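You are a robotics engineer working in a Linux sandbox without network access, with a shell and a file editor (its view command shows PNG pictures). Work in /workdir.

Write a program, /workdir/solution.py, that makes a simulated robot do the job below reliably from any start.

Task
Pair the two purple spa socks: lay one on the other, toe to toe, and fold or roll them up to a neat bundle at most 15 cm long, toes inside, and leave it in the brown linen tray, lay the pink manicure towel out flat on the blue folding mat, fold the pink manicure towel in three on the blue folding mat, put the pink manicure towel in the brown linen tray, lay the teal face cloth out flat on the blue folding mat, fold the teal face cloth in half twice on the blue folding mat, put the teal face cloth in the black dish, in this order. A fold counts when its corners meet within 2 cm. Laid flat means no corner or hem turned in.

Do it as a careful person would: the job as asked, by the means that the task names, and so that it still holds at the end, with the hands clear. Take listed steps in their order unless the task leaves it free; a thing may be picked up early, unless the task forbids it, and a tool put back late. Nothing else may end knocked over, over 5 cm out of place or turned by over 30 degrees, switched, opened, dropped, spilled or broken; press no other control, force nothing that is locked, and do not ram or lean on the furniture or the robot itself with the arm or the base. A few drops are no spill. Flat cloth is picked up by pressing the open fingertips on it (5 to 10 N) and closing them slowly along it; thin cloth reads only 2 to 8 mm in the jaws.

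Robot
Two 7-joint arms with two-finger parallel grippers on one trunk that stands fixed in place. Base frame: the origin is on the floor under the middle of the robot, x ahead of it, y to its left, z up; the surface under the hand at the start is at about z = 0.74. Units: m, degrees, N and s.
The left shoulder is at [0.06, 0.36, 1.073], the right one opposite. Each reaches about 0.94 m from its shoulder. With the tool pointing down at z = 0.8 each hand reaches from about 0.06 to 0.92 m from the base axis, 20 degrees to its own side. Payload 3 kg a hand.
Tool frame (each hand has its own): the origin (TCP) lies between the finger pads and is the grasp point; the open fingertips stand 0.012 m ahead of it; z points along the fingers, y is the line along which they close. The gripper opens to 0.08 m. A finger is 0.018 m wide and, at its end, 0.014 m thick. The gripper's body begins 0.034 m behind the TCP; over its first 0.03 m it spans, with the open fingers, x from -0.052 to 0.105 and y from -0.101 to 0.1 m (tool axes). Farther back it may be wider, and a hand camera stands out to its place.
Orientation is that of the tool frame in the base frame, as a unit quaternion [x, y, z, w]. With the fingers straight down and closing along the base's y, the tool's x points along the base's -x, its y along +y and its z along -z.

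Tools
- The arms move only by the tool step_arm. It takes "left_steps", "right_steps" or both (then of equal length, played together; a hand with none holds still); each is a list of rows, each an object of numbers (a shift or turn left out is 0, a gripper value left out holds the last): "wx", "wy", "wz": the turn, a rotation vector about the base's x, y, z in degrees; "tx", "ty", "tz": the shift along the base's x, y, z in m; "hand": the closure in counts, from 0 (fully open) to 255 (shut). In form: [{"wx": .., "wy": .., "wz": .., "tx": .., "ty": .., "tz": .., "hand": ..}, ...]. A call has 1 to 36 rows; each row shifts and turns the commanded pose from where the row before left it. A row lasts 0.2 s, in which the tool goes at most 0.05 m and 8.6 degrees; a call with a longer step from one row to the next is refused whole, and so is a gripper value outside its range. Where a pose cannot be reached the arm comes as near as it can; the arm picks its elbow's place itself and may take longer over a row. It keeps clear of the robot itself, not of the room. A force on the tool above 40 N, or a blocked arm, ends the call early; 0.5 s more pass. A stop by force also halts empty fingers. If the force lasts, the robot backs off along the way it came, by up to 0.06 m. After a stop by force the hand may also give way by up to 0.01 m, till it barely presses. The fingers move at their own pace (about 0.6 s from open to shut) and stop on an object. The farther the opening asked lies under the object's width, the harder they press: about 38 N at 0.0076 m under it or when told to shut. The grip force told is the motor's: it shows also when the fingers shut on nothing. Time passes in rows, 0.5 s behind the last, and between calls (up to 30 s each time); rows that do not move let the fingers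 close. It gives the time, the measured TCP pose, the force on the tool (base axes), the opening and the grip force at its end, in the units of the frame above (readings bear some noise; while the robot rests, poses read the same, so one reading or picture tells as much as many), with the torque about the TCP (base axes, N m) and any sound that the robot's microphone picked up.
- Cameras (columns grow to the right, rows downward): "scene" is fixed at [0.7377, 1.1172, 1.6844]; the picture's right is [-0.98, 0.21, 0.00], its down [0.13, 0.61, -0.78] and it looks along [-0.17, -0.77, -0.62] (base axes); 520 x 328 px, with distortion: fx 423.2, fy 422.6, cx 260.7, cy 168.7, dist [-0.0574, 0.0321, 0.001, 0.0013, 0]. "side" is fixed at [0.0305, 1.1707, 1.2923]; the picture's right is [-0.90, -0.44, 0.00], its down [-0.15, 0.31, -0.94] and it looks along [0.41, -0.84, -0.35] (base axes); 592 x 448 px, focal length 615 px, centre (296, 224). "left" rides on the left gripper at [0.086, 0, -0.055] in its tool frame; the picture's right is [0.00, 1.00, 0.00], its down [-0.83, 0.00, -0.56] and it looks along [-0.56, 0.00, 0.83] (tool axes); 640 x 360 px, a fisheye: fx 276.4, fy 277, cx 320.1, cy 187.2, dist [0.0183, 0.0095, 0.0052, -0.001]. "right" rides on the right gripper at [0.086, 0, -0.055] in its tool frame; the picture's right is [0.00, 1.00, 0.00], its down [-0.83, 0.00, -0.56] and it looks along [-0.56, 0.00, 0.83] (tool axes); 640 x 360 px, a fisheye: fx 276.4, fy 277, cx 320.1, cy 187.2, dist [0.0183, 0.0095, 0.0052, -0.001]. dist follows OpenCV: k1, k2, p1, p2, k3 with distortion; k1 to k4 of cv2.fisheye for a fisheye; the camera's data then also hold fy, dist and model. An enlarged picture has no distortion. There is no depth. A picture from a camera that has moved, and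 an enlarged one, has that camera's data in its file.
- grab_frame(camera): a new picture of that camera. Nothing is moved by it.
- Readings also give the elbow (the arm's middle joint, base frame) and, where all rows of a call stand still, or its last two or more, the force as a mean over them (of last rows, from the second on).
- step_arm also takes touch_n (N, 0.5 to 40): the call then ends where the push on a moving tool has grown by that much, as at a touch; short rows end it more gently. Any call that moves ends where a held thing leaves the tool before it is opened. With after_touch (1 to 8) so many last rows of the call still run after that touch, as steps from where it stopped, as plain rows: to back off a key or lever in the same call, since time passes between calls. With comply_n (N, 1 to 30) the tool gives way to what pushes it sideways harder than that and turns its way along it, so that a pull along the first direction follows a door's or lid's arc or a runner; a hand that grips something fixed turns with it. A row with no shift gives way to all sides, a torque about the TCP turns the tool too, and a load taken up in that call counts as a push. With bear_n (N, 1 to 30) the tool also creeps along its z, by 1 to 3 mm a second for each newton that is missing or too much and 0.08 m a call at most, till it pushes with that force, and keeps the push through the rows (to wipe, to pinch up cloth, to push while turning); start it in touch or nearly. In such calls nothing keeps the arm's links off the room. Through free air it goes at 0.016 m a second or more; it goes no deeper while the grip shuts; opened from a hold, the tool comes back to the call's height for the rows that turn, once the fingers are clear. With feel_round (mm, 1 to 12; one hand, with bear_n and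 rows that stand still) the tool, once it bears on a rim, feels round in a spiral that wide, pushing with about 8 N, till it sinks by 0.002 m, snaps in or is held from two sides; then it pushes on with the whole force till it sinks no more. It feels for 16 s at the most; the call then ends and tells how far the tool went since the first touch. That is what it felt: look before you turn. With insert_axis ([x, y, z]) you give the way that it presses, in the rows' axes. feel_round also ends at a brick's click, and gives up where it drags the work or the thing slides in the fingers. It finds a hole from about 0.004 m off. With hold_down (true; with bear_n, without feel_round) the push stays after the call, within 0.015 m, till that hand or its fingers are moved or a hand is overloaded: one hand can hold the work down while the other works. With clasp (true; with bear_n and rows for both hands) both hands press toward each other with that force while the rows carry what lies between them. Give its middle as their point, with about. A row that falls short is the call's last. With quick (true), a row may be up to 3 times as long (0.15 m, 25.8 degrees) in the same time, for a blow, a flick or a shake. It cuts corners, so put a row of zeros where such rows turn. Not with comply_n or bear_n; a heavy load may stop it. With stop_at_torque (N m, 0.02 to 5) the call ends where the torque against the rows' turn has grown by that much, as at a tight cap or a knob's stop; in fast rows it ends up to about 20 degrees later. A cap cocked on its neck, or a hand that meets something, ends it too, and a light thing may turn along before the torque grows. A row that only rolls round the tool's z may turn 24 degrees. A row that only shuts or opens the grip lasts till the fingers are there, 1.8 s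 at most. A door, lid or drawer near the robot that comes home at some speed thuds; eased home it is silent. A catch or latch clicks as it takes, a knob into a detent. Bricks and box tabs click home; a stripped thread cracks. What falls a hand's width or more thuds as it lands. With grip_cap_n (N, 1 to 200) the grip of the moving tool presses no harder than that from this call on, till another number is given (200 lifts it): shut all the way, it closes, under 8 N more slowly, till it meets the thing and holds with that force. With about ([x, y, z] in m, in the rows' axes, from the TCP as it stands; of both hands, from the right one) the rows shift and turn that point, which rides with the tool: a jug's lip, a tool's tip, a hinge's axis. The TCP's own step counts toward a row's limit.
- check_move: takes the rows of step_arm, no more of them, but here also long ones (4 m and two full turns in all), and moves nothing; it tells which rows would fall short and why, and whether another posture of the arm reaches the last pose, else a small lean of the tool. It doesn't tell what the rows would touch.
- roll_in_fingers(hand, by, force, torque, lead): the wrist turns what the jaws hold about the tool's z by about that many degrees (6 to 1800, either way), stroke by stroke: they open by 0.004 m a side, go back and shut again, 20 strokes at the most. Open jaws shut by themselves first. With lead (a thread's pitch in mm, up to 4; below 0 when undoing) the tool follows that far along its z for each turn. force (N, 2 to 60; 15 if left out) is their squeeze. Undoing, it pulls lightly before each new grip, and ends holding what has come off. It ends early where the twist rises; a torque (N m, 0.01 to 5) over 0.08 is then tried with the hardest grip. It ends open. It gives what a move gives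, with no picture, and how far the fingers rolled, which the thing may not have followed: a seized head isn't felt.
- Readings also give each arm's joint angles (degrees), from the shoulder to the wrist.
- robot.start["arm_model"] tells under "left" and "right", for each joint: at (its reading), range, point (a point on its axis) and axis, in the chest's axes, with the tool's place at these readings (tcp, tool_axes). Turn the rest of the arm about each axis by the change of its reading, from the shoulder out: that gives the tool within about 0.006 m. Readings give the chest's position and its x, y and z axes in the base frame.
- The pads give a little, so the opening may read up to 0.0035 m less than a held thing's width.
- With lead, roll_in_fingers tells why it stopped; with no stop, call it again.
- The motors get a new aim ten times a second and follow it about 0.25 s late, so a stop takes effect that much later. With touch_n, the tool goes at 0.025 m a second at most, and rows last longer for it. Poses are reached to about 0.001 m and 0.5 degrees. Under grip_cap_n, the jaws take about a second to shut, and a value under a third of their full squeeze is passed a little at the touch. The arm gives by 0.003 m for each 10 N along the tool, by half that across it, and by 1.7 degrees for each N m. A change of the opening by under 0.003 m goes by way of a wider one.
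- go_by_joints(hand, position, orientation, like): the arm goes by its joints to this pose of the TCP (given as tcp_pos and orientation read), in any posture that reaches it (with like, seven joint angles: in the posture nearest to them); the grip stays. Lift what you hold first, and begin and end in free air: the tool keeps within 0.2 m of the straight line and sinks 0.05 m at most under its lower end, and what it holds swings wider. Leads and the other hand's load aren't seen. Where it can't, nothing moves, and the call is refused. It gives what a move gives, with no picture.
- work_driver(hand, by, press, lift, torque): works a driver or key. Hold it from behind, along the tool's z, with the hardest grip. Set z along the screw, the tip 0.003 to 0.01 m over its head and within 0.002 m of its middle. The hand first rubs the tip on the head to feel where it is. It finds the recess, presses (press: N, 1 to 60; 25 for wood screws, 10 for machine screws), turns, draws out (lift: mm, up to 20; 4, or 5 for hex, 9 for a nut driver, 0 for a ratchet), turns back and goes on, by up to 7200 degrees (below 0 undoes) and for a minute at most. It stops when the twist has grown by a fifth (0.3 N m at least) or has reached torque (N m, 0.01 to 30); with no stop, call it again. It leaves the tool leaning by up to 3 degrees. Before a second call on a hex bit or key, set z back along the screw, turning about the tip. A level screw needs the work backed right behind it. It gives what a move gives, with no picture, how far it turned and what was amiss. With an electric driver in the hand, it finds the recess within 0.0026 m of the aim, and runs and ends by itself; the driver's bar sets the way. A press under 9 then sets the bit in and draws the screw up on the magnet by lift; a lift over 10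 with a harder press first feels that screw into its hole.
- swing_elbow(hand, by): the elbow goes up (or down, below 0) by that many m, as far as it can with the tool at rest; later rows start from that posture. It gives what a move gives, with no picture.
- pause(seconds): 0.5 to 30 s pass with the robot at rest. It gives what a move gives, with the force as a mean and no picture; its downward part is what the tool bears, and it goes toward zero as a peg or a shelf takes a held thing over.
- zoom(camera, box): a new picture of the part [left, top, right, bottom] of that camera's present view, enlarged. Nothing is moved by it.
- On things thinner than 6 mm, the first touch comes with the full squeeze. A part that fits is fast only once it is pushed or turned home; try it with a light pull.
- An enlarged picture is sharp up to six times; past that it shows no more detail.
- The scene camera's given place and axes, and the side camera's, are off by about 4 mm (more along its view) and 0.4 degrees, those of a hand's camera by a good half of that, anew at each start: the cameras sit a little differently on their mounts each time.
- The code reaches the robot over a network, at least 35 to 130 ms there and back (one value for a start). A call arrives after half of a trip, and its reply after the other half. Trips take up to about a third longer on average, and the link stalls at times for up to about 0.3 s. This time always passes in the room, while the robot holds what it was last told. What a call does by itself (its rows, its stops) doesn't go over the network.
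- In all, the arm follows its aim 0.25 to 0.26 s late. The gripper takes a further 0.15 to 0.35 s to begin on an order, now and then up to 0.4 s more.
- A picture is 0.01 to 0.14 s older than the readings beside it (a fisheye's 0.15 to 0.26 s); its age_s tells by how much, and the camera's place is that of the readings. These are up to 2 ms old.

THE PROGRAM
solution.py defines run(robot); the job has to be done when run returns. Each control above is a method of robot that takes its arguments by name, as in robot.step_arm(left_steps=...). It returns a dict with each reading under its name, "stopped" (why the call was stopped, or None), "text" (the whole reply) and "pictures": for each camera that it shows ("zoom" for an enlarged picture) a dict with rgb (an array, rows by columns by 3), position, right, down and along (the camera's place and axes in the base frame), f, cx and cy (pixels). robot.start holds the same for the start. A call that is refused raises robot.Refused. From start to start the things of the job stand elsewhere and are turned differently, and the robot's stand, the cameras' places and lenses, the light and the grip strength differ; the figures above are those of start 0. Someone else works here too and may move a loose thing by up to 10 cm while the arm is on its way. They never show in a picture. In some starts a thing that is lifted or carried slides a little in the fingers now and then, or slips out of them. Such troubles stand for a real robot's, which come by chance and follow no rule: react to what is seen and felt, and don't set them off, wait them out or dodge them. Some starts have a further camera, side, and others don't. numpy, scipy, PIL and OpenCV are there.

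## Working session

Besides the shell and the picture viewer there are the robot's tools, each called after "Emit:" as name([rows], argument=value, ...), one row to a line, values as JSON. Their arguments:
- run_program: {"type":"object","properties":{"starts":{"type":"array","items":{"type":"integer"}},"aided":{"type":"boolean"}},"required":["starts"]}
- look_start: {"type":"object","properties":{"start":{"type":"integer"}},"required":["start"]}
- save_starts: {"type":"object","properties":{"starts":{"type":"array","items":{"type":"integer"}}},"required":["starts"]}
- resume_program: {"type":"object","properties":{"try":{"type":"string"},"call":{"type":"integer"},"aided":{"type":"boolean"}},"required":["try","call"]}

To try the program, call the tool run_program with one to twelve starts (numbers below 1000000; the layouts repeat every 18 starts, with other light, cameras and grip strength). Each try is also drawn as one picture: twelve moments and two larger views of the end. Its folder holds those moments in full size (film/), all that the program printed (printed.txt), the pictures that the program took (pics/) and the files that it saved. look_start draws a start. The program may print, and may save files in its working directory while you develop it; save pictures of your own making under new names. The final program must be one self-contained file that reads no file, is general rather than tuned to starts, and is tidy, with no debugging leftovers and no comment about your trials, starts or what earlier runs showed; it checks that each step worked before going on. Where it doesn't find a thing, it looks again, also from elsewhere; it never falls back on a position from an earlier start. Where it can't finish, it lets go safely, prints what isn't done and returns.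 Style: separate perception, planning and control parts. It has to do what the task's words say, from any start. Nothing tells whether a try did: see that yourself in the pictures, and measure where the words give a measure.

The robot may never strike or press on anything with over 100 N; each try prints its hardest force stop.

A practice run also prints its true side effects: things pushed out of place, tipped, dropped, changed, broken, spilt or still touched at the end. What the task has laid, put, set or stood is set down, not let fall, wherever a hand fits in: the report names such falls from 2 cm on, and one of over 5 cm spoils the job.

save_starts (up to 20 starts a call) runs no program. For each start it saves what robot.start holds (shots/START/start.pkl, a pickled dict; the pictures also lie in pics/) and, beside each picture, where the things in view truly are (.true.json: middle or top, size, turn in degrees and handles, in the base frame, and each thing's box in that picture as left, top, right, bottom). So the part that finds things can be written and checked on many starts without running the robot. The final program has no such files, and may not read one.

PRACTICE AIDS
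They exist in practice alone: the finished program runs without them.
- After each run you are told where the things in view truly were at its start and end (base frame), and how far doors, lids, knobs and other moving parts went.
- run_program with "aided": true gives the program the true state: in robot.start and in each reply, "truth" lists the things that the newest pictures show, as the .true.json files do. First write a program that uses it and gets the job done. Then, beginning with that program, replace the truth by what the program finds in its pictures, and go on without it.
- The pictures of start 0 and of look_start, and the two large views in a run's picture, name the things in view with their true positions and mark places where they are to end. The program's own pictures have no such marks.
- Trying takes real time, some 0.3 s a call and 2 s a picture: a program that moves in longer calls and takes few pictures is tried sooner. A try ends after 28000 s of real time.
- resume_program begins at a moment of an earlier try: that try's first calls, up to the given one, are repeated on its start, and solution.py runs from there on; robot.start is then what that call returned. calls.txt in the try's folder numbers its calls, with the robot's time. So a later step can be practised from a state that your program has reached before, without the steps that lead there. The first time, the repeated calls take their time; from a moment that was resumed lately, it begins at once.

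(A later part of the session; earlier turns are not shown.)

View /workdir/v/a.png

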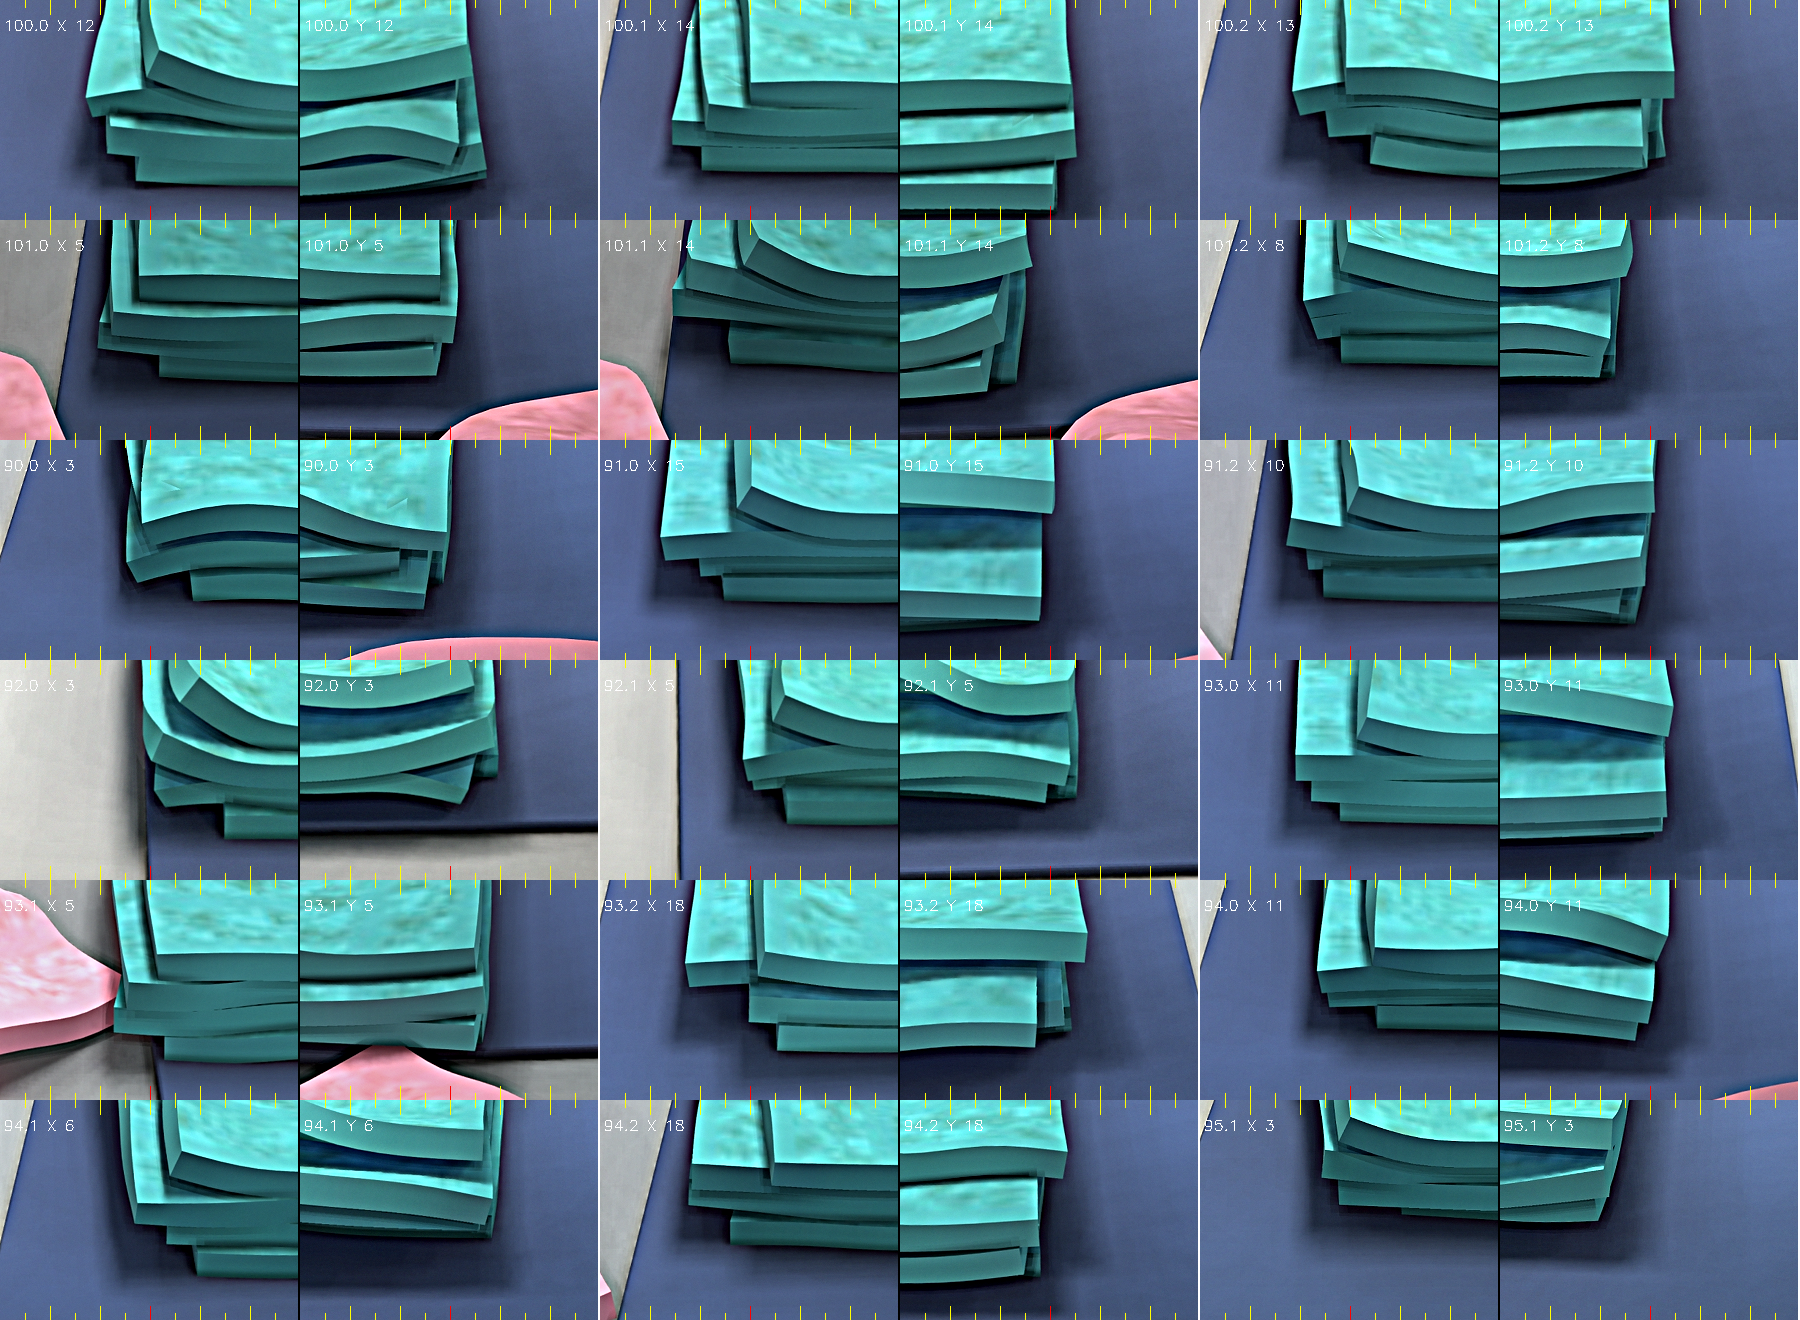

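```bash
cd /workdir/dev; ls; wc -l p*.py; cat final.sh; cat build.sh
```

```text
base0.py
build.sh
cam.py
devlib.py
e1.py
e10.py
e2.py
e3.py
e4.py
e5.py
e6.py
e7.py
e8.py
e9.py
ed1.py
elook.py
final.sh
fuzz.py
lib.py
mock.py
mock2.py
mont.py
mont2.py
old_p1.py
old_p2.py
old_p3.py
old_p4.py
p0_head.py
p1_perception.py
p2_planning.py
p3_control.py
p4_job.py
r0.py
r12.py
r13.py
r14.py
r15.py
r16.py
r17.py
r18.py
r19.py
r7.py
r8.py
r9.py
rows.py
t1.py
t10.py
t11.py
t12.py
t13.py
t14.py
t15.py
t16.py
t17.py
t18.py
t19.py
t2.py
t20.py
t21.py
t22.py
t23.py
t24.py
t25.py
t26.py
t27.py
t28.py
t29.py
t3.py
t30.py
t31.py
t32.py
t33.py
t34.py
t35.py
t36.py
t37.py
t38.py
t39.py
t4.py
t40.py
t41.py
t42.py
t43.py
t44.py
t45.py
t46.py
t47.py
t48.py
t49.py
t5.py
t50.py
t51.py
t52.py
t6.py
t60.py
t61.py
t62.py
t63.py
t7.py
t8.py
t9.py
ticket
vc.py
vflat.py
vg.py
    75 p0_head.py
   675 p1_perception.py
   553 p2_planning.py
   376 p3_control.py
   541 p4_job.py
  2220 total
#!/bin/bash
cd /workdir/dev; cat p0_head.py p1_perception.py p2_planning.py p3_control.py p4_job.py | grep -v '# DEV$' > ../solution.py
python3 -m py_compile ../solution.py && python3 - <<'PY'
import ast,builtins,re
src=open('/workdir/solution.py').read(); t=ast.parse(src)
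stores={n.id for n in ast.walk(t) if isinstance(n,ast.Name) and isinstance(n.ctx,ast.Store)}|{n.name for n in ast.walk(t) if isinstance(n,(ast.FunctionDef,ast.ClassDef,ast.ExceptHandler))}|{n.arg for n in ast.walk(t) if isinstance(n,ast.arg)}|{(a.asname or a.name) for n in ast.walk(t) if isinstance(n,(ast.Import,ast.ImportFrom)) for a in n.names}
loads={n.id for n in ast.walk(t) if isinstance(n,ast.Name) and isinstance(n.ctx,ast.Load)}; attrs={n.attr for n in ast.walk(t) if isinstance(n,ast.Attribute)}
print('undefined',loads-stores-set(dir(builtins))); print('unused',stores-loads-attrs-{None})
print('lines',src.count('\n'),'long',[(i+1,len(l)) for i,l in enumerate(src.split('\n')) if len(l)>125])
PY
date
#!/bin/bash
cd /workdir/dev; cat p0_head.py devlib.py p1_perception.py p2_planning.py p3_control.py $(ls p4_job.py 2>/dev/null) "$@" > ../solution.py; python3 -m py_compile ../solution.py && date
```

```bash
cd /workdir/dev; cat p4_job.py
```

```text
# ======================================================================== the job

LONGEST_BUNDLE = 0.148
CORNERS_MEET = 0.019
PATIENCE = 9000             # seconds after which the job is given up


class Task:
    """What the parts of the job share: the arms, the eyes and getting hold of cloth."""

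    def __init__(self, arms, eyes, thing, steps):
        self.arms, self.eyes, self.thing = arms, eyes, thing
        self.steps, self.steps_done = steps, 0
        self.chance = np.random.default_rng(0)
        self.cloths = []
        self.found_moved = False
        self.deadline = time.monotonic() + PATIENCE

    def reach(self, count):
        """Note and tell that so many steps are done, which may be fewer than before."""
        if count > self.steps_done:
            print("Done:", self.steps[count - 1])
        elif count < self.steps_done:
            print("To be done again:", self.steps[count])
        self.steps_done = count

    def watch(self):
        if time.monotonic() > self.deadline:
            raise Unfinished("the job takes too long")
        self.cloths = self.eyes.watch(self.thing)
        return self.cloths[0]

    def is_safe(self, grips, poses):
        """Whether the hands reach these grips and keep off the wall and the containers' rims there."""
        return (all(can_reach(hand, pose) and clears_wall(pose, self.eyes.mat) for hand, pose in poses.items())
                and all(grip.clears(container) for grip in grips.values() for container in self.eyes.containers))

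    def choose(self, grips, onward=lambda hand, grip, pose: []):
        """The grips and poses, by hand, with which the arms get to one or two grips and on from there, or None."""
        for shared, poses in pair_options(*grips) if len(grips) == 2 else single_options(*grips):
            paths = self.arms.route(hover(poses))
            for hand, pose in poses.items():
                paths[hand] += [pose, pinched(shared, poses)[hand]] + onward(hand, shared[hand], pose)
            if self.is_safe(shared, poses) and self.arms.can_follow(paths):
                return shared, poses
        note("no option", [grip.point for grip in grips])  # DEV
        return None

    def approach(self, grips, poses):
        """Bring the open fingers down to these grips, unless the cloth was moved meanwhile."""
        if not self.is_safe(grips, poses):
            note("unsafe", {h: (p.as_vector(), stretch(h, p), list(map(grips[h].clears, self.eyes.containers))) for h, p in poses.items()})  # DEV
            return False
        if not self.arms.travel(hover(poses), opening={hand: grip.opening for hand, grip in grips.items()}, settle=1):
            return False
        points = np.vstack([cloth.surface for cloth in self.cloths])
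        shift = self.eyes.shift_of(next(iter(poses)), self.thing, points)
        self.found_moved = shift.any() and not self.found_moved
        if self.found_moved:
            self.eyes.expect(self.thing, points[:, :2] + shift, 0.07)
        return not self.found_moved and self.arms.move(poses)

    def take(self, grips, poses, thinnest=0.0):
        """Pinch at these grips; True if every hand has hold of at least that much cloth."""
        if not self.approach(grips, poses):
            return False
        if self.arms.pinch(grips) and all(self.arms.opening(hand) > thinnest for hand in grips):
            return True
        self.arms.let_go(list(grips), max(grip.opening for grip in grips.values()))
        return False

    def take_one(self, hand, grip, turn, thinnest=0.0):
        """Pinch with one hand, which is to turn by that much afterwards."""
        return self.take({hand: grip}, {hand: grip.pose_for(hand, turn)}, thinnest)

    def trail_out(self, options, hang):
        """Lift the cloth till it hangs that far, and lay it down trailing behind the hand. The first safe one of
        the options is used: a hand, its grip, by how much it turns, where it ends and the way it moves there."""
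        for hand, grip, turn, end, way in options:
            if not self.is_safe({hand: grip}, {hand: grip.pose_for(hand, turn)}):
                note("skip", hand, grip.point)  # DEV
                continue
            note("trail out", hand, grip.point, grip.force, round(turn), end)  # DEV
            if self.take_one(hand, grip, turn):
                start = self.arms.pose(hand)
                path = [start.at_height(1.02)] + [Pose(stop, start.yaw + turn) for stop in trail(end, way, hang, MAT_Z)]
                path = [within_reach(hand, pose) for pose in path]
                self.eyes.expect(self.thing, self.eyes.mat.box, 0.03)
                if self.arms.carry({hand: path[:2]}, 0.24, settle=3) and self.arms.carry({hand: path[2:]}, 0.2):
                    self.arms.slip_off([hand], way)
            return

    def rub(self, pulls, turn, force):
        """Press the fingertips on the cloth at some grips and draw each along by its pull; False if out of reach."""
        def drawn(_, grip, pose):
            return [replace(pose.shifted(at(pulls[grip], 0)), yaw=pose.yaw + turn)]

        choice = self.choose(list(pulls), drawn)
        if choice:
            grips = choice[0]
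            if self.approach(*choice) and self.arms.press(grips, force):
                note("rub", {h: (self.arms.position(h), self.arms.push(h), pulls[g]) for h, g in grips.items()}, round(turn, 1))  # DEV
                self.arms.move({hand: drawn(hand, grip, self.arms.pose(hand)) for hand, grip in grips.items()},
                               0.04, settle=1, bear_n=force)
                note("rubbed", {h: (self.arms.position(h), self.arms.state[h + "_wrist_force"]) for h in grips})  # DEV
            self.arms.lift(grips)
        return bool(choice)

    def container_shift(self, hand, container, shape):
        """How far the container under a hand has been moved since it was seen."""
        return self.eyes.shift_of(hand, container, np.c_[shape.points, np.full(len(shape.points), container.z)])


class SockTask(Task):
    """Pairs the socks where they lie, folds them up and puts the bundle in the tray."""

    def __init__(self, arms, eyes):
        super().__init__(arms, eyes, SOCKS, ("pair the two purple spa socks", "fold the socks up to a bundle",
                                             "leave the bundle in the brown linen tray"))

    def perform(self):
        for _ in range(3):
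            self.reach(0)
            pair = self.pair_up()
            self.reach(1)
            if self.fold_toes_in(pair) and self.fold_up(pair.leg):
                self.reach(2)
                if self.stow(-pair.leg):
                    self.reach(3)
                    return
        raise Unfinished("the socks did not stay in a bundle")

    def pair_up(self):
        """Move one sock onto the other, first its cuff and then its toe; returns the lower sock."""
        base = None
        for _ in range(16):
            self.eyes.locate(SOCKS)
            tag("pairing")  # DEV
            self.watch()
            shapes = [cloth.shape for cloth in self.cloths]
            socks = [sock for sock in map(fit_sock, shapes) if sock and lies_handy(sock, self.eyes.mat)]
            note("socks", [(round(c.shape.area, 4), round(c.level(50), 4)) for c in self.cloths], len(socks))  # DEV
            if len(socks) == 2 and socks[0].lies_like(socks[1]):
                top, base = sorted(socks, key=lambda sock: sock.heel @ socks[0].heel_side)
                loose, cuff = top.shape, (top.cuff, top.leg)
            else:
                if base is None or not covers(shapes, base):
                    base = socks[0] if socks else None
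                if base and lie_together(shapes, base):
                    return base
                loose = base and part_beside(shapes, base)
                cuff = loose and dist(loose.middle, base.heel) < 0.25 and cuff_towards(loose, unit(base.cuff - base.toe))
            if not cuff:
                self.lay_out(loose or shapes[-1], base)
            elif self.move_end(*cuff, loose_end(loose, cuff[0])[0], base.cuff, base.leg, base, 0.045):
                if self.bring_foot_over(base):
                    return base
        raise Unfinished("the socks could not be laid on one another")

    def bring_foot_over(self, base):
        """With the cuffs together, lay toe on toe and turn in what still juts out; True if the socks are paired then."""
        toes_meet = False
        for moves_left in (4, 3, 2, 1, 0):
            tag("foot")  # DEV
            self.watch()
            shapes = [cloth.shape for cloth in self.cloths]
            if len(shapes) > 1 or not covers(shapes, base):
                return False
            if lie_together(shapes, base) or not moves_left:
                break
            loose = part_beside(shapes, base)
            toe, foot = loose_end(loose, base.cuff)
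            is_toe = abs(dist(toe, base.cuff) - dist(base.toe, base.cuff)) < 0.06
            note("loose", loose.area, overhang(loose, base), "toe", is_toe, toe - base.toe, toes_meet)  # DEV
            if is_toe and dist(toe, base.toe) > (0.08 if toes_meet else 0.05):
                foot = foot if foot @ base.foot > 0.5 else base.foot
                toes_meet = self.move_end(toe, foot, base.cuff, base.toe, base.foot, base, 0.052)
            elif is_toe or toes_meet:
                toes_meet = True
                self.turn_in(*overhang(loose, base), base)
            else:
                return False
        return lie_together(shapes, base)

    def turn_in(self, edge, width, base):
        """Fold an edge that juts out by that width over onto the lower sock."""
        target = base.abreast(edge)
        way = unit(target - edge)
        height = max(self.cloths[0].height_near(edge + way * 0.015), TABLE_Z + LAYER)
        self.fold_over(Grip.at_edge(edge, -way, height, np.clip(width, 0.03, 0.045)), target, way, TABLE_Z + 0.01, 0.0)

    def move_end(self, tip, outward, anchor, goal, goal_outward, base, opening):
        """Lay one end of the upper sock on that of the lower one; True if the hand got there with it."""
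        hand = "left"
        grip, turn = Grip.at_edge(tip, outward, TABLE_Z + LAYER, opening), turn_between(outward, goal_outward)
        if not self.take_one(hand, grip, turn):
            return False
        start = self.arms.pose(hand)
        place = goal - goal_outward * (dist(tip, grip.point) - 0.008)
        end = Pose(at(place, TABLE_Z + FINGERTIP + 0.011), start.yaw + turn)
        if not self.arms.carry({hand: sock_swing(hand, start, end, anchor, base.heel_side)}, 0.16):
            return False
        self.arms.smooth_off([hand], goal_outward, opening + 0.005)
        return True

    def lay_out(self, shape, base):
        """Pick a sock up and lay it stretched out beside the other one, turned over if it bends the other way."""
        sock, other = fit_sock(shape), (base.shape if base else self.cloths[0].shape).middle
        cloth = min(self.cloths, key=lambda cloth: np.linalg.norm(cloth.shape.points - shape.core[0], axis=1).min())

        def option(grip):
            hand = sock_hand(grip.point, self.eyes.mat)
            end, way = sock_lane(hand, self.eyes.mat, other)
            facing = sock.bend * base.bend if sock and base else np.copysign(1.0, grip.outward @ way)
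            return hand, grip, turn_between(grip.outward, way * facing), end, way

        self.trail_out(map(option, sock_grips(cloth, shape, other, self.chance)), 0.35)
        self.eyes.expect(SOCKS, [self.eyes.mat.centre + [0.1, 0.25]])

    def fold_over(self, grip, target, way, top, thinnest):
        """Pinch one end of the pair and fold it over to a target, where that end points that way."""
        hand, turn = sock_hand(grip.point, self.eyes.mat), turn_between(grip.outward, -way)
        if self.take_one(hand, grip, turn, thinnest):
            start = self.arms.pose(hand)
            end = Pose(at(target, top + FINGERTIP + 0.004), start.yaw + turn)
            if self.arms.carry({hand: fold_arc(hand, start, end)}, 0.14):
                self.arms.sweep_off([hand], way)

    def fold_toes_in(self, pair):
        """Fold both feet over the heels onto the legs."""
        for _ in range(4):
            grip = Grip.at_edge(pair.toe, pair.foot, TABLE_Z + 2 * LAYER, 0.062, 6.0)
            self.fold_over(grip, pair.heel + pair.leg * (dist(grip.point, pair.heel) - 0.03), pair.leg, TABLE_Z + 0.01, 0.0)
            tag("half")  # DEV
            shape = self.watch().shape
            note("half", shape.length, shape.width)  # DEV
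            if self.is_within(0.26, 0.14):
                return True
            pair = fit_sock(shape)
            if pair is None or len(self.cloths) > 1:
                break
        return False

    def fold_up(self, leg):
        """Fold the heels that way over onto the cuffs, which covers the toes."""
        for thinnest in (0.0062, 0.0062, 0.0, 0.0):
            cloth = self.cloths[0]
            heel, cuff = ends_along(cloth, leg)
            grip, target = Grip.at_edge(heel, -leg, TABLE_Z + 0.015, 0.065, 6.0), cuff - leg * 0.035
            self.fold_over(grip, target, leg, max(cloth.height_near(target), TABLE_Z + 0.012) + 0.012, thinnest)
            tag("bundle")  # DEV
            self.watch()
            if self.is_within(0.19, 0.19):
                break
        return self.is_bundle()

    def is_within(self, length, width):
        """Whether the socks lie in one piece of that size at most."""
        return len(self.cloths) == 1 and self.cloths[0].shape.length <= length and self.cloths[0].shape.width <= width

    def is_bundle(self):
        cloth = self.cloths[0]; note("bundle", len(self.cloths), cloth.shape.length, cloth.shape.width, cloth.level(50), cloth.level(95))  # DEV
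        print("  the socks are %.1f cm long" % (100 * self.cloths[0].shape.length))
        return self.is_within(LONGEST_BUNDLE, LONGEST_BUNDLE)

    def stow(self, spine):
        """Carry the bundle, whose last fold faces the way spine, into the tray. If that fold opens, make it again."""
        for _ in range(7):
            tray = self.eyes.locate(TRAY)
            note("clearance", tray.clearance(self.cloths[0].surface[:, :2]).min())  # DEV
            if tray.contains(self.cloths[0]):
                return True
            spine = turned(spine, self.carry_bundle(tray, spine))
            _D["spine"] = spine; tag("moved")  # DEV
            self.watch()
            if not (self.is_bundle() or (self.is_within(0.24, 0.14) and self.fold_up(-spine))):
                break
        return False

    def carry_bundle(self, tray, spine):
        """Bring the bundle to the tray, or nearer to it if no hand reaches both; returns by how much it was turned."""
        arms, cloth, way = self.arms, self.cloths[0], tray.side_towards(-Y)[0]
        grip = bundle_grip(cloth, spine)
        hand, goal, to_tray = bundle_route(grip, tray, self.eyes.mat)
        turn = turn_between(spine, way)
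        if not self.take_one(hand, grip, turn, 0.0075):
            return 0.0
        start = arms.pose(hand).at_height(TABLE_Z + (0.14 if to_tray else 0.11))
        place, yaw = goal + turned(start.xy - cloth.shape.centre, turn), start.yaw + turn
        above = bundle_landing(place, way, yaw)[0].at_height(start.position[2])
        self.eyes.expect(SOCKS, [place, start.xy], 0.13)
        if arms.carry({hand: [within_reach(hand, start.towards(above, share)) for share in (0, 0.5, 1)]}, 0.16, settle=1):
            spy("scene", arms.position(hand) - [0, 0, 0.04], 0.13, "carried")  # DEV
            if to_tray:
                place = place + self.container_shift(hand, TRAY, tray)
            self.eyes.expect(SOCKS, [place], 0.13)
            if arms.carry({hand: [within_reach(hand, pose, 8.0) for pose in bundle_landing(place, way, yaw)]}, 0.08):
                note("down", arms.push(hand), goal)  # DEV
                arms.slip_off([hand], way, 0.023, FULL_OPENING, 0.004)
        return turn

    def still_holds(self):
        self.watch()
        return self.is_bundle() and self.eyes.locate(TRAY).contains(self.cloths[0])


class LinenTask(Task):
    """Lays a cloth out flat on the mat, folds it and tows it into a container."""

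    def __init__(self, arms, eyes, thing, folds, tow):
        super().__init__(arms, eyes, thing, ("lay the %s out flat" % thing.name, "fold the " + thing.name,
                                             "put the %s in the %s" % (thing.name, tow.container.name)))
        self.folds, self.tow = folds, tow
        self.weave = None
        self.spreads_in_a_row = None

    def perform(self):
        for _ in range(9):
            self.reach(0)
            self.weave = Weave(self.lay_flat())
            self.reach(1)
            if all(self.fold(fold) for fold in self.folds) and self.corners_meet(0.0):
                self.reach(2)
                if self.stow():
                    self.reach(3)
                    return
        raise Unfinished("the %s did not stay folded" % self.thing.name)

    def lay_flat(self):
        """Work on the cloth till it lies flat and square on the mat, and return it as it is seen then."""
        linen, mat = self.thing, self.eyes.mat
        place, laid_way, shares = place_on_mat(mat, linen), None, []
        self.spreads_in_a_row = 1
        for _ in range(40):
            cloth = self.watch()
            outline = cloth.outline
            shares.append(cloth.shape.area / linen.area)
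            if is_flat(cloth, linen) and lies_square(cloth.shape, linen, mat):
                off = place - outline.middle
                note("off place", off, mat.clearance(outline.corners).min())  # DEV
                if mat.clearance(outline.corners).min() > 0.002:
                    return cloth
                way = mat.side_towards(off - 0.6 * mat.axis * (off @ mat.axis))[0]
                if self.stroke(outline, way, off @ way):
                    continue
            elif laid_way is not None and shares[-1] > 0.86 and outline.stray < 0.03 and cloth.ridge < 0.0125:
                way, laid_way = -laid_way, None
                if self.stroke(outline, way, 0.035):
                    continue
            is_stuck = len(shares) > 2 and shares[-1] < 0.8 and shares[-1] < min(shares[-3:-1]) + 0.04
            laid_way = self.open_up(cloth, place, is_stuck and self.spreads_in_a_row > 1)
        raise Unfinished("the %s would not lie flat" % linen.name)

    def stroke(self, outline, way, by):
        """Press on the hem that faces that way and draw it outward, which smooths the cloth and moves it."""
        tag("stroked")  # DEV
        self.eyes.expect(self.thing, np.vstack([outline.corners, outline.corners + way * by]))
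        return self.rub(hem_pulls(outline, way, by), 0.0, 3.0)

    def open_up(self, cloth, place, afresh):
        """Spread the cloth by a hem if one shows, or else unfurl it; returns the way it was spread."""
        corners, share = find_corners(cloth), cloth.shape.area / self.thing.area
        folded = share < 0.55 and cloth.outline.stray < 0.012
        least = 0.5 if share < 0.48 and self.spreads_in_a_row else 0.04
        hems = [] if afresh or folded else [hem for hem in rate_hems(cloth.shape, corners, self.thing) if hem[0] > least]
        for _, a, b in sorted(hems, key=lambda hem: -hem[0] * self.chance.uniform(0.8, 1.2))[:3]:
            choice = self.choose(hem_grips(cloth, a, b))
            if choice:
                tag("spread")  # DEV
                self.spreads_in_a_row += 1
                return self.spread(*choice, place) if self.take(*choice) else None
        tag("unfurled")  # DEV
        by_its_top = folded or self.chance.random() < 0.25 * afresh
        if by_its_top: tag("plucked")  # DEV
        self.unfurl(unfurling_grips(cloth, [] if by_its_top else corners, self.chance), place)
        self.spreads_in_a_row = 0
        return None

    def unfurl(self, grips, place):
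        """Lift the cloth by one of these grips so that it falls open, and trail it across the mat."""
        hang = self.thing.diagonal - 0.06

        def option(grip):
            hand = "left" if grip.point[1] > (-0.2 if grip.point[0] < 0.6 else -0.1) else "right"
            way = -SIDE[hand] * Y
            turn = np.clip(turn_between(grip.outward, way) + self.chance.uniform(-30, 30), -140, 140)
            return hand, grip, turn, place + way * min(hang / 2 - 0.02, 0.16), way

        self.trail_out(map(option, grips), hang)

    def spread(self, grips, poses, place):
        """Lift the hem that both hands hold, stretch it and lay the cloth down behind it."""
        arms, yaw = self.arms, poses["left"].yaw
        side = np.sign(perp(direction(yaw)) @ grips["left"].outward)
        middle = at(0.15 * (poses["left"].xy + poses["right"].xy) + 0.7 * (place + X * 0.04), 0.94)
        yaw += np.clip(-90 - yaw, -30, 30)
        self.eyes.expect(self.thing, self.eyes.mat.box, 0.03)
        raised = [hover({hand: arms.pose(hand) for hand in HANDS}), hand_pair(middle, arms.span() - 0.004, yaw)]
        if not arms.carry(by_hand(raised), 0.24):
            return None
        arms.pull_taut(self.thing.length - 0.005)
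        options = list(laying_options(self.thing, place, middle, yaw, arms.span(), side, grips["left"].opening))
        feasible = (option for option in options if arms.can_follow(by_hand(option[1] + option[2])))
        way, swing, laying = next(feasible, options[-1])
        note("laying", round(arms.span(), 3), round(yaw), way.round())  # DEV
        if not (arms.carry(by_hand(swing), 0.24, settle=1) and arms.carry(by_hand(laying), 0.16)):
            return None
        arms.slip_off(HANDS, way)
        return way

    def fold(self, fold):
        """Make one fold; True if its corners meet."""
        for _ in range(4):
            before = self.cloths[0].outline
            self.turn_flap(before, fold)
            tag("fold")  # DEV
            after = self.watch().outline
            if after.stray > before.stray + 0.012 or abs(after.sides.sum() - before.sides.sum()) > 0.04:
                return self.adjust_flap(before, fold)
        return False

    def turn_flap(self, outline, fold):
        moves = fold.moves(outline)

        def arc(hand, grip, start):
            lean = outward_lean(start.yaw, dist(*moves.values())) if len(moves) == 2 else 0.0
            return fold_arc(hand, start, Pose(at(moves[grip], MAT_Z + fold.top + FINGERTIP), start.yaw, lean))

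        choice = self.choose(list(moves), arc)
        if choice and self.take(*choice, thinnest=0.0032 * fold.layers):
            grips = choice[0]
            if self.arms.carry({hand: arc(hand, grip, self.arms.pose(hand)) for hand, grip in grips.items()}, 0.12):
                self.arms.sweep_off(list(grips), -next(iter(moves)).outward)

    def adjust_flap(self, before, fold):
        """Draw a flap that has just been laid to where it belongs; True if its corners meet then."""
        goals = fold.goals(before)
        for nudges_left in (3, 2, 1, 0):
            cloth = self.cloths[0]
            misfit = fold.misfit(before, cloth.outline)
            ends = self.weave.flap_ends(cloth, fold.way, 1 / fold.layers, goals)
            note("FLAP", self.folds.index(fold), None if ends is None else (fold.errors(ends, goals, cloth.outline) * 1000).round().tolist(), "gap %.4f" % (-1 if ends is None else fold.gap(fold.errors(ends, goals, cloth.outline))), "misfit %.4f" % misfit, (Outline(cloth.outline.facing(fold.way), 0).sides - fold.sides_after(before)).round(4), "stray %.4f top %.4f %.4f" % (cloth.outline.stray, cloth.level(50), cloth.level(97)), None if ends is None else ((ends - goals) @ -fold.way * 1000).round())  # DEV
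            if ends is None:    # the hem may be turned in: smooth it out
                ends = goals + fold.way * 0.02
            errors = fold.errors(ends, goals, cloth.outline)
            mendable = fold.mendable(errors)
            is_worth_it = (np.linalg.norm(mendable, axis=1).max() > 0.007 * fold.layers
                           and fold.gap(errors - mendable) < CORNERS_MEET)
            if not is_worth_it or misfit > 0.05 or not nudges_left or not self.rub(*fold.nudges(ends, mendable), 4.0):
                break
            tag("nudged")  # DEV
            self.watch()
        print("  the flap lies %.1f cm from its place" % (100 * np.linalg.norm(errors, axis=1).max()))
        return fold.gap(errors) < CORNERS_MEET and misfit < 0.022

    def stow(self):
        """Bring the folded cloth into its container; True if it lies there still folded."""
        folded, turn = self.cloths[0].outline, 0.0
        for _ in range(5):
            container = self.eyes.locate(self.tow.container)
            note("clearance", container.clearance(self.cloths[0].outline.corners).min())  # DEV
            if container.contains(self.cloths[0]):
                return True
            turn += self.tow_in(container, turned(self.tow.lead, turn))
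            tag("stowed")  # DEV
            self.watch()
            spy("scene", at(self.cloths[0].outline.middle, 0.76), 0.17, "stowed_s")  # DEV
            if not self.is_still_folded(folded, turn):
                break
        return False

    def corners_meet(self, turn):
        """Whether the layers meet at the last flap's corners, with the cloth turned by that much."""
        cloth, fold = self.cloths[0], self.folds[-1]
        now = Outline(cloth.outline.facing(turned(fold.way, turn)), 0)
        ends = self.weave.flap_ends(cloth, fold.way, 1 / fold.layers, now.corners[[3, 2]])
        if ends is None:
            return False
        gap = max(cloth.spread_at(now.corners[k], now.outward_at(k), end)
                  for end, k in zip(ends, (3, 2) if fold.layers == 1 else (3,)))
        print("  the corners lie %.1f cm apart" % (100 * gap))
        return gap < CORNERS_MEET

    def is_still_folded(self, folded, turn):
        """Whether the cloth, turned by that much, has kept its outline and its corners."""
        now = self.cloths[0].outline
        change = Outline(now.facing(turned(X, turn)), 0).sides - Outline(folded.facing(X), 0).sides
        return max(np.abs(change).max(), now.stray) < 0.018 and self.corners_meet(turn)

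    def tow_in(self, container, lead):
        """Tow the cloth into the container by the end that faces lead; returns by how much it was turned."""
        arms, hand, tow, outline = self.arms, "right", self.tow, self.cloths[0].outline
        goal, way, stops = tow.berth(container, self.eyes.mat)
        if container.clearance(outline.middle) > 0:
            lead = way = way if (goal - outline.middle) @ way > -0.01 else -way
            stops = []
        grip = tow.grip(outline, lead)
        turn = turn_between(grip.outward, way)
        if not self.take_one(hand, grip, turn, 0.007):
            return 0.0
        start = arms.pose(hand)
        self.eyes.expect(self.thing, [outline.middle, goal], 0.17)
        if arms.carry({hand: tow.approach(hand, start, grip.outward, stops)}, 0.1, settle=1):
            spy("scene", arms.position(hand) - [0, -0.05, 0.04], 0.2, "carried")  # DEV
            if stops:
                goal = goal + self.container_shift(hand, tow.container, container)
            self.eyes.expect(self.thing, [goal], self.thing.length / 2 - 0.01)
            end = goal + way * dist(grip.point, outline.middle)
            if arms.carry({hand: tow.landing(hand, end, way, start.yaw + turn)}, 0.1):
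                note("release", arms.position(hand), arms.push(hand), arms.opening(hand))  # DEV
                arms.slip_off([hand], way, 0.023, FULL_OPENING, 0.004)
        return arms.pose(hand).yaw - start.yaw


def do_job(arms, eyes, socks, linens):
    """Do the parts of the job in their order. The linen can be done without the socks, but
    a cloth that is left on the mat is in the way of the next one."""
    eyes.find_mat()
    try:
        socks.perform()
    except Unfinished as trouble:
        print("Left the socks:", trouble)
    for linen in linens:
        linen.perform()
    if socks.steps_done == len(socks.steps) and not socks.still_holds():
        socks.reach(1)


def run(robot):
    arms = Arms(robot)
    eyes = Eyes(robot, arms)
    socks = SockTask(arms, eyes)
    linens = [LinenTask(arms, eyes, TOWEL, TOWEL_FOLDS, TOWEL_TOW),
              LinenTask(arms, eyes, FACE_CLOTH, FACE_CLOTH_FOLDS, FACE_CLOTH_TOW)]
    try:
        do_job(arms, eyes, socks, linens)
    except Exception as trouble:    # whatever it is, the hands have to let go and get clear
        print("Stopped:", trouble)
    arms.finish()
    left = [step for task in [socks] + linens for step in task.steps[task.steps_done:]]
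    print("Not done: " + "; ".join(left) + "." if left else "The job is done.")
```

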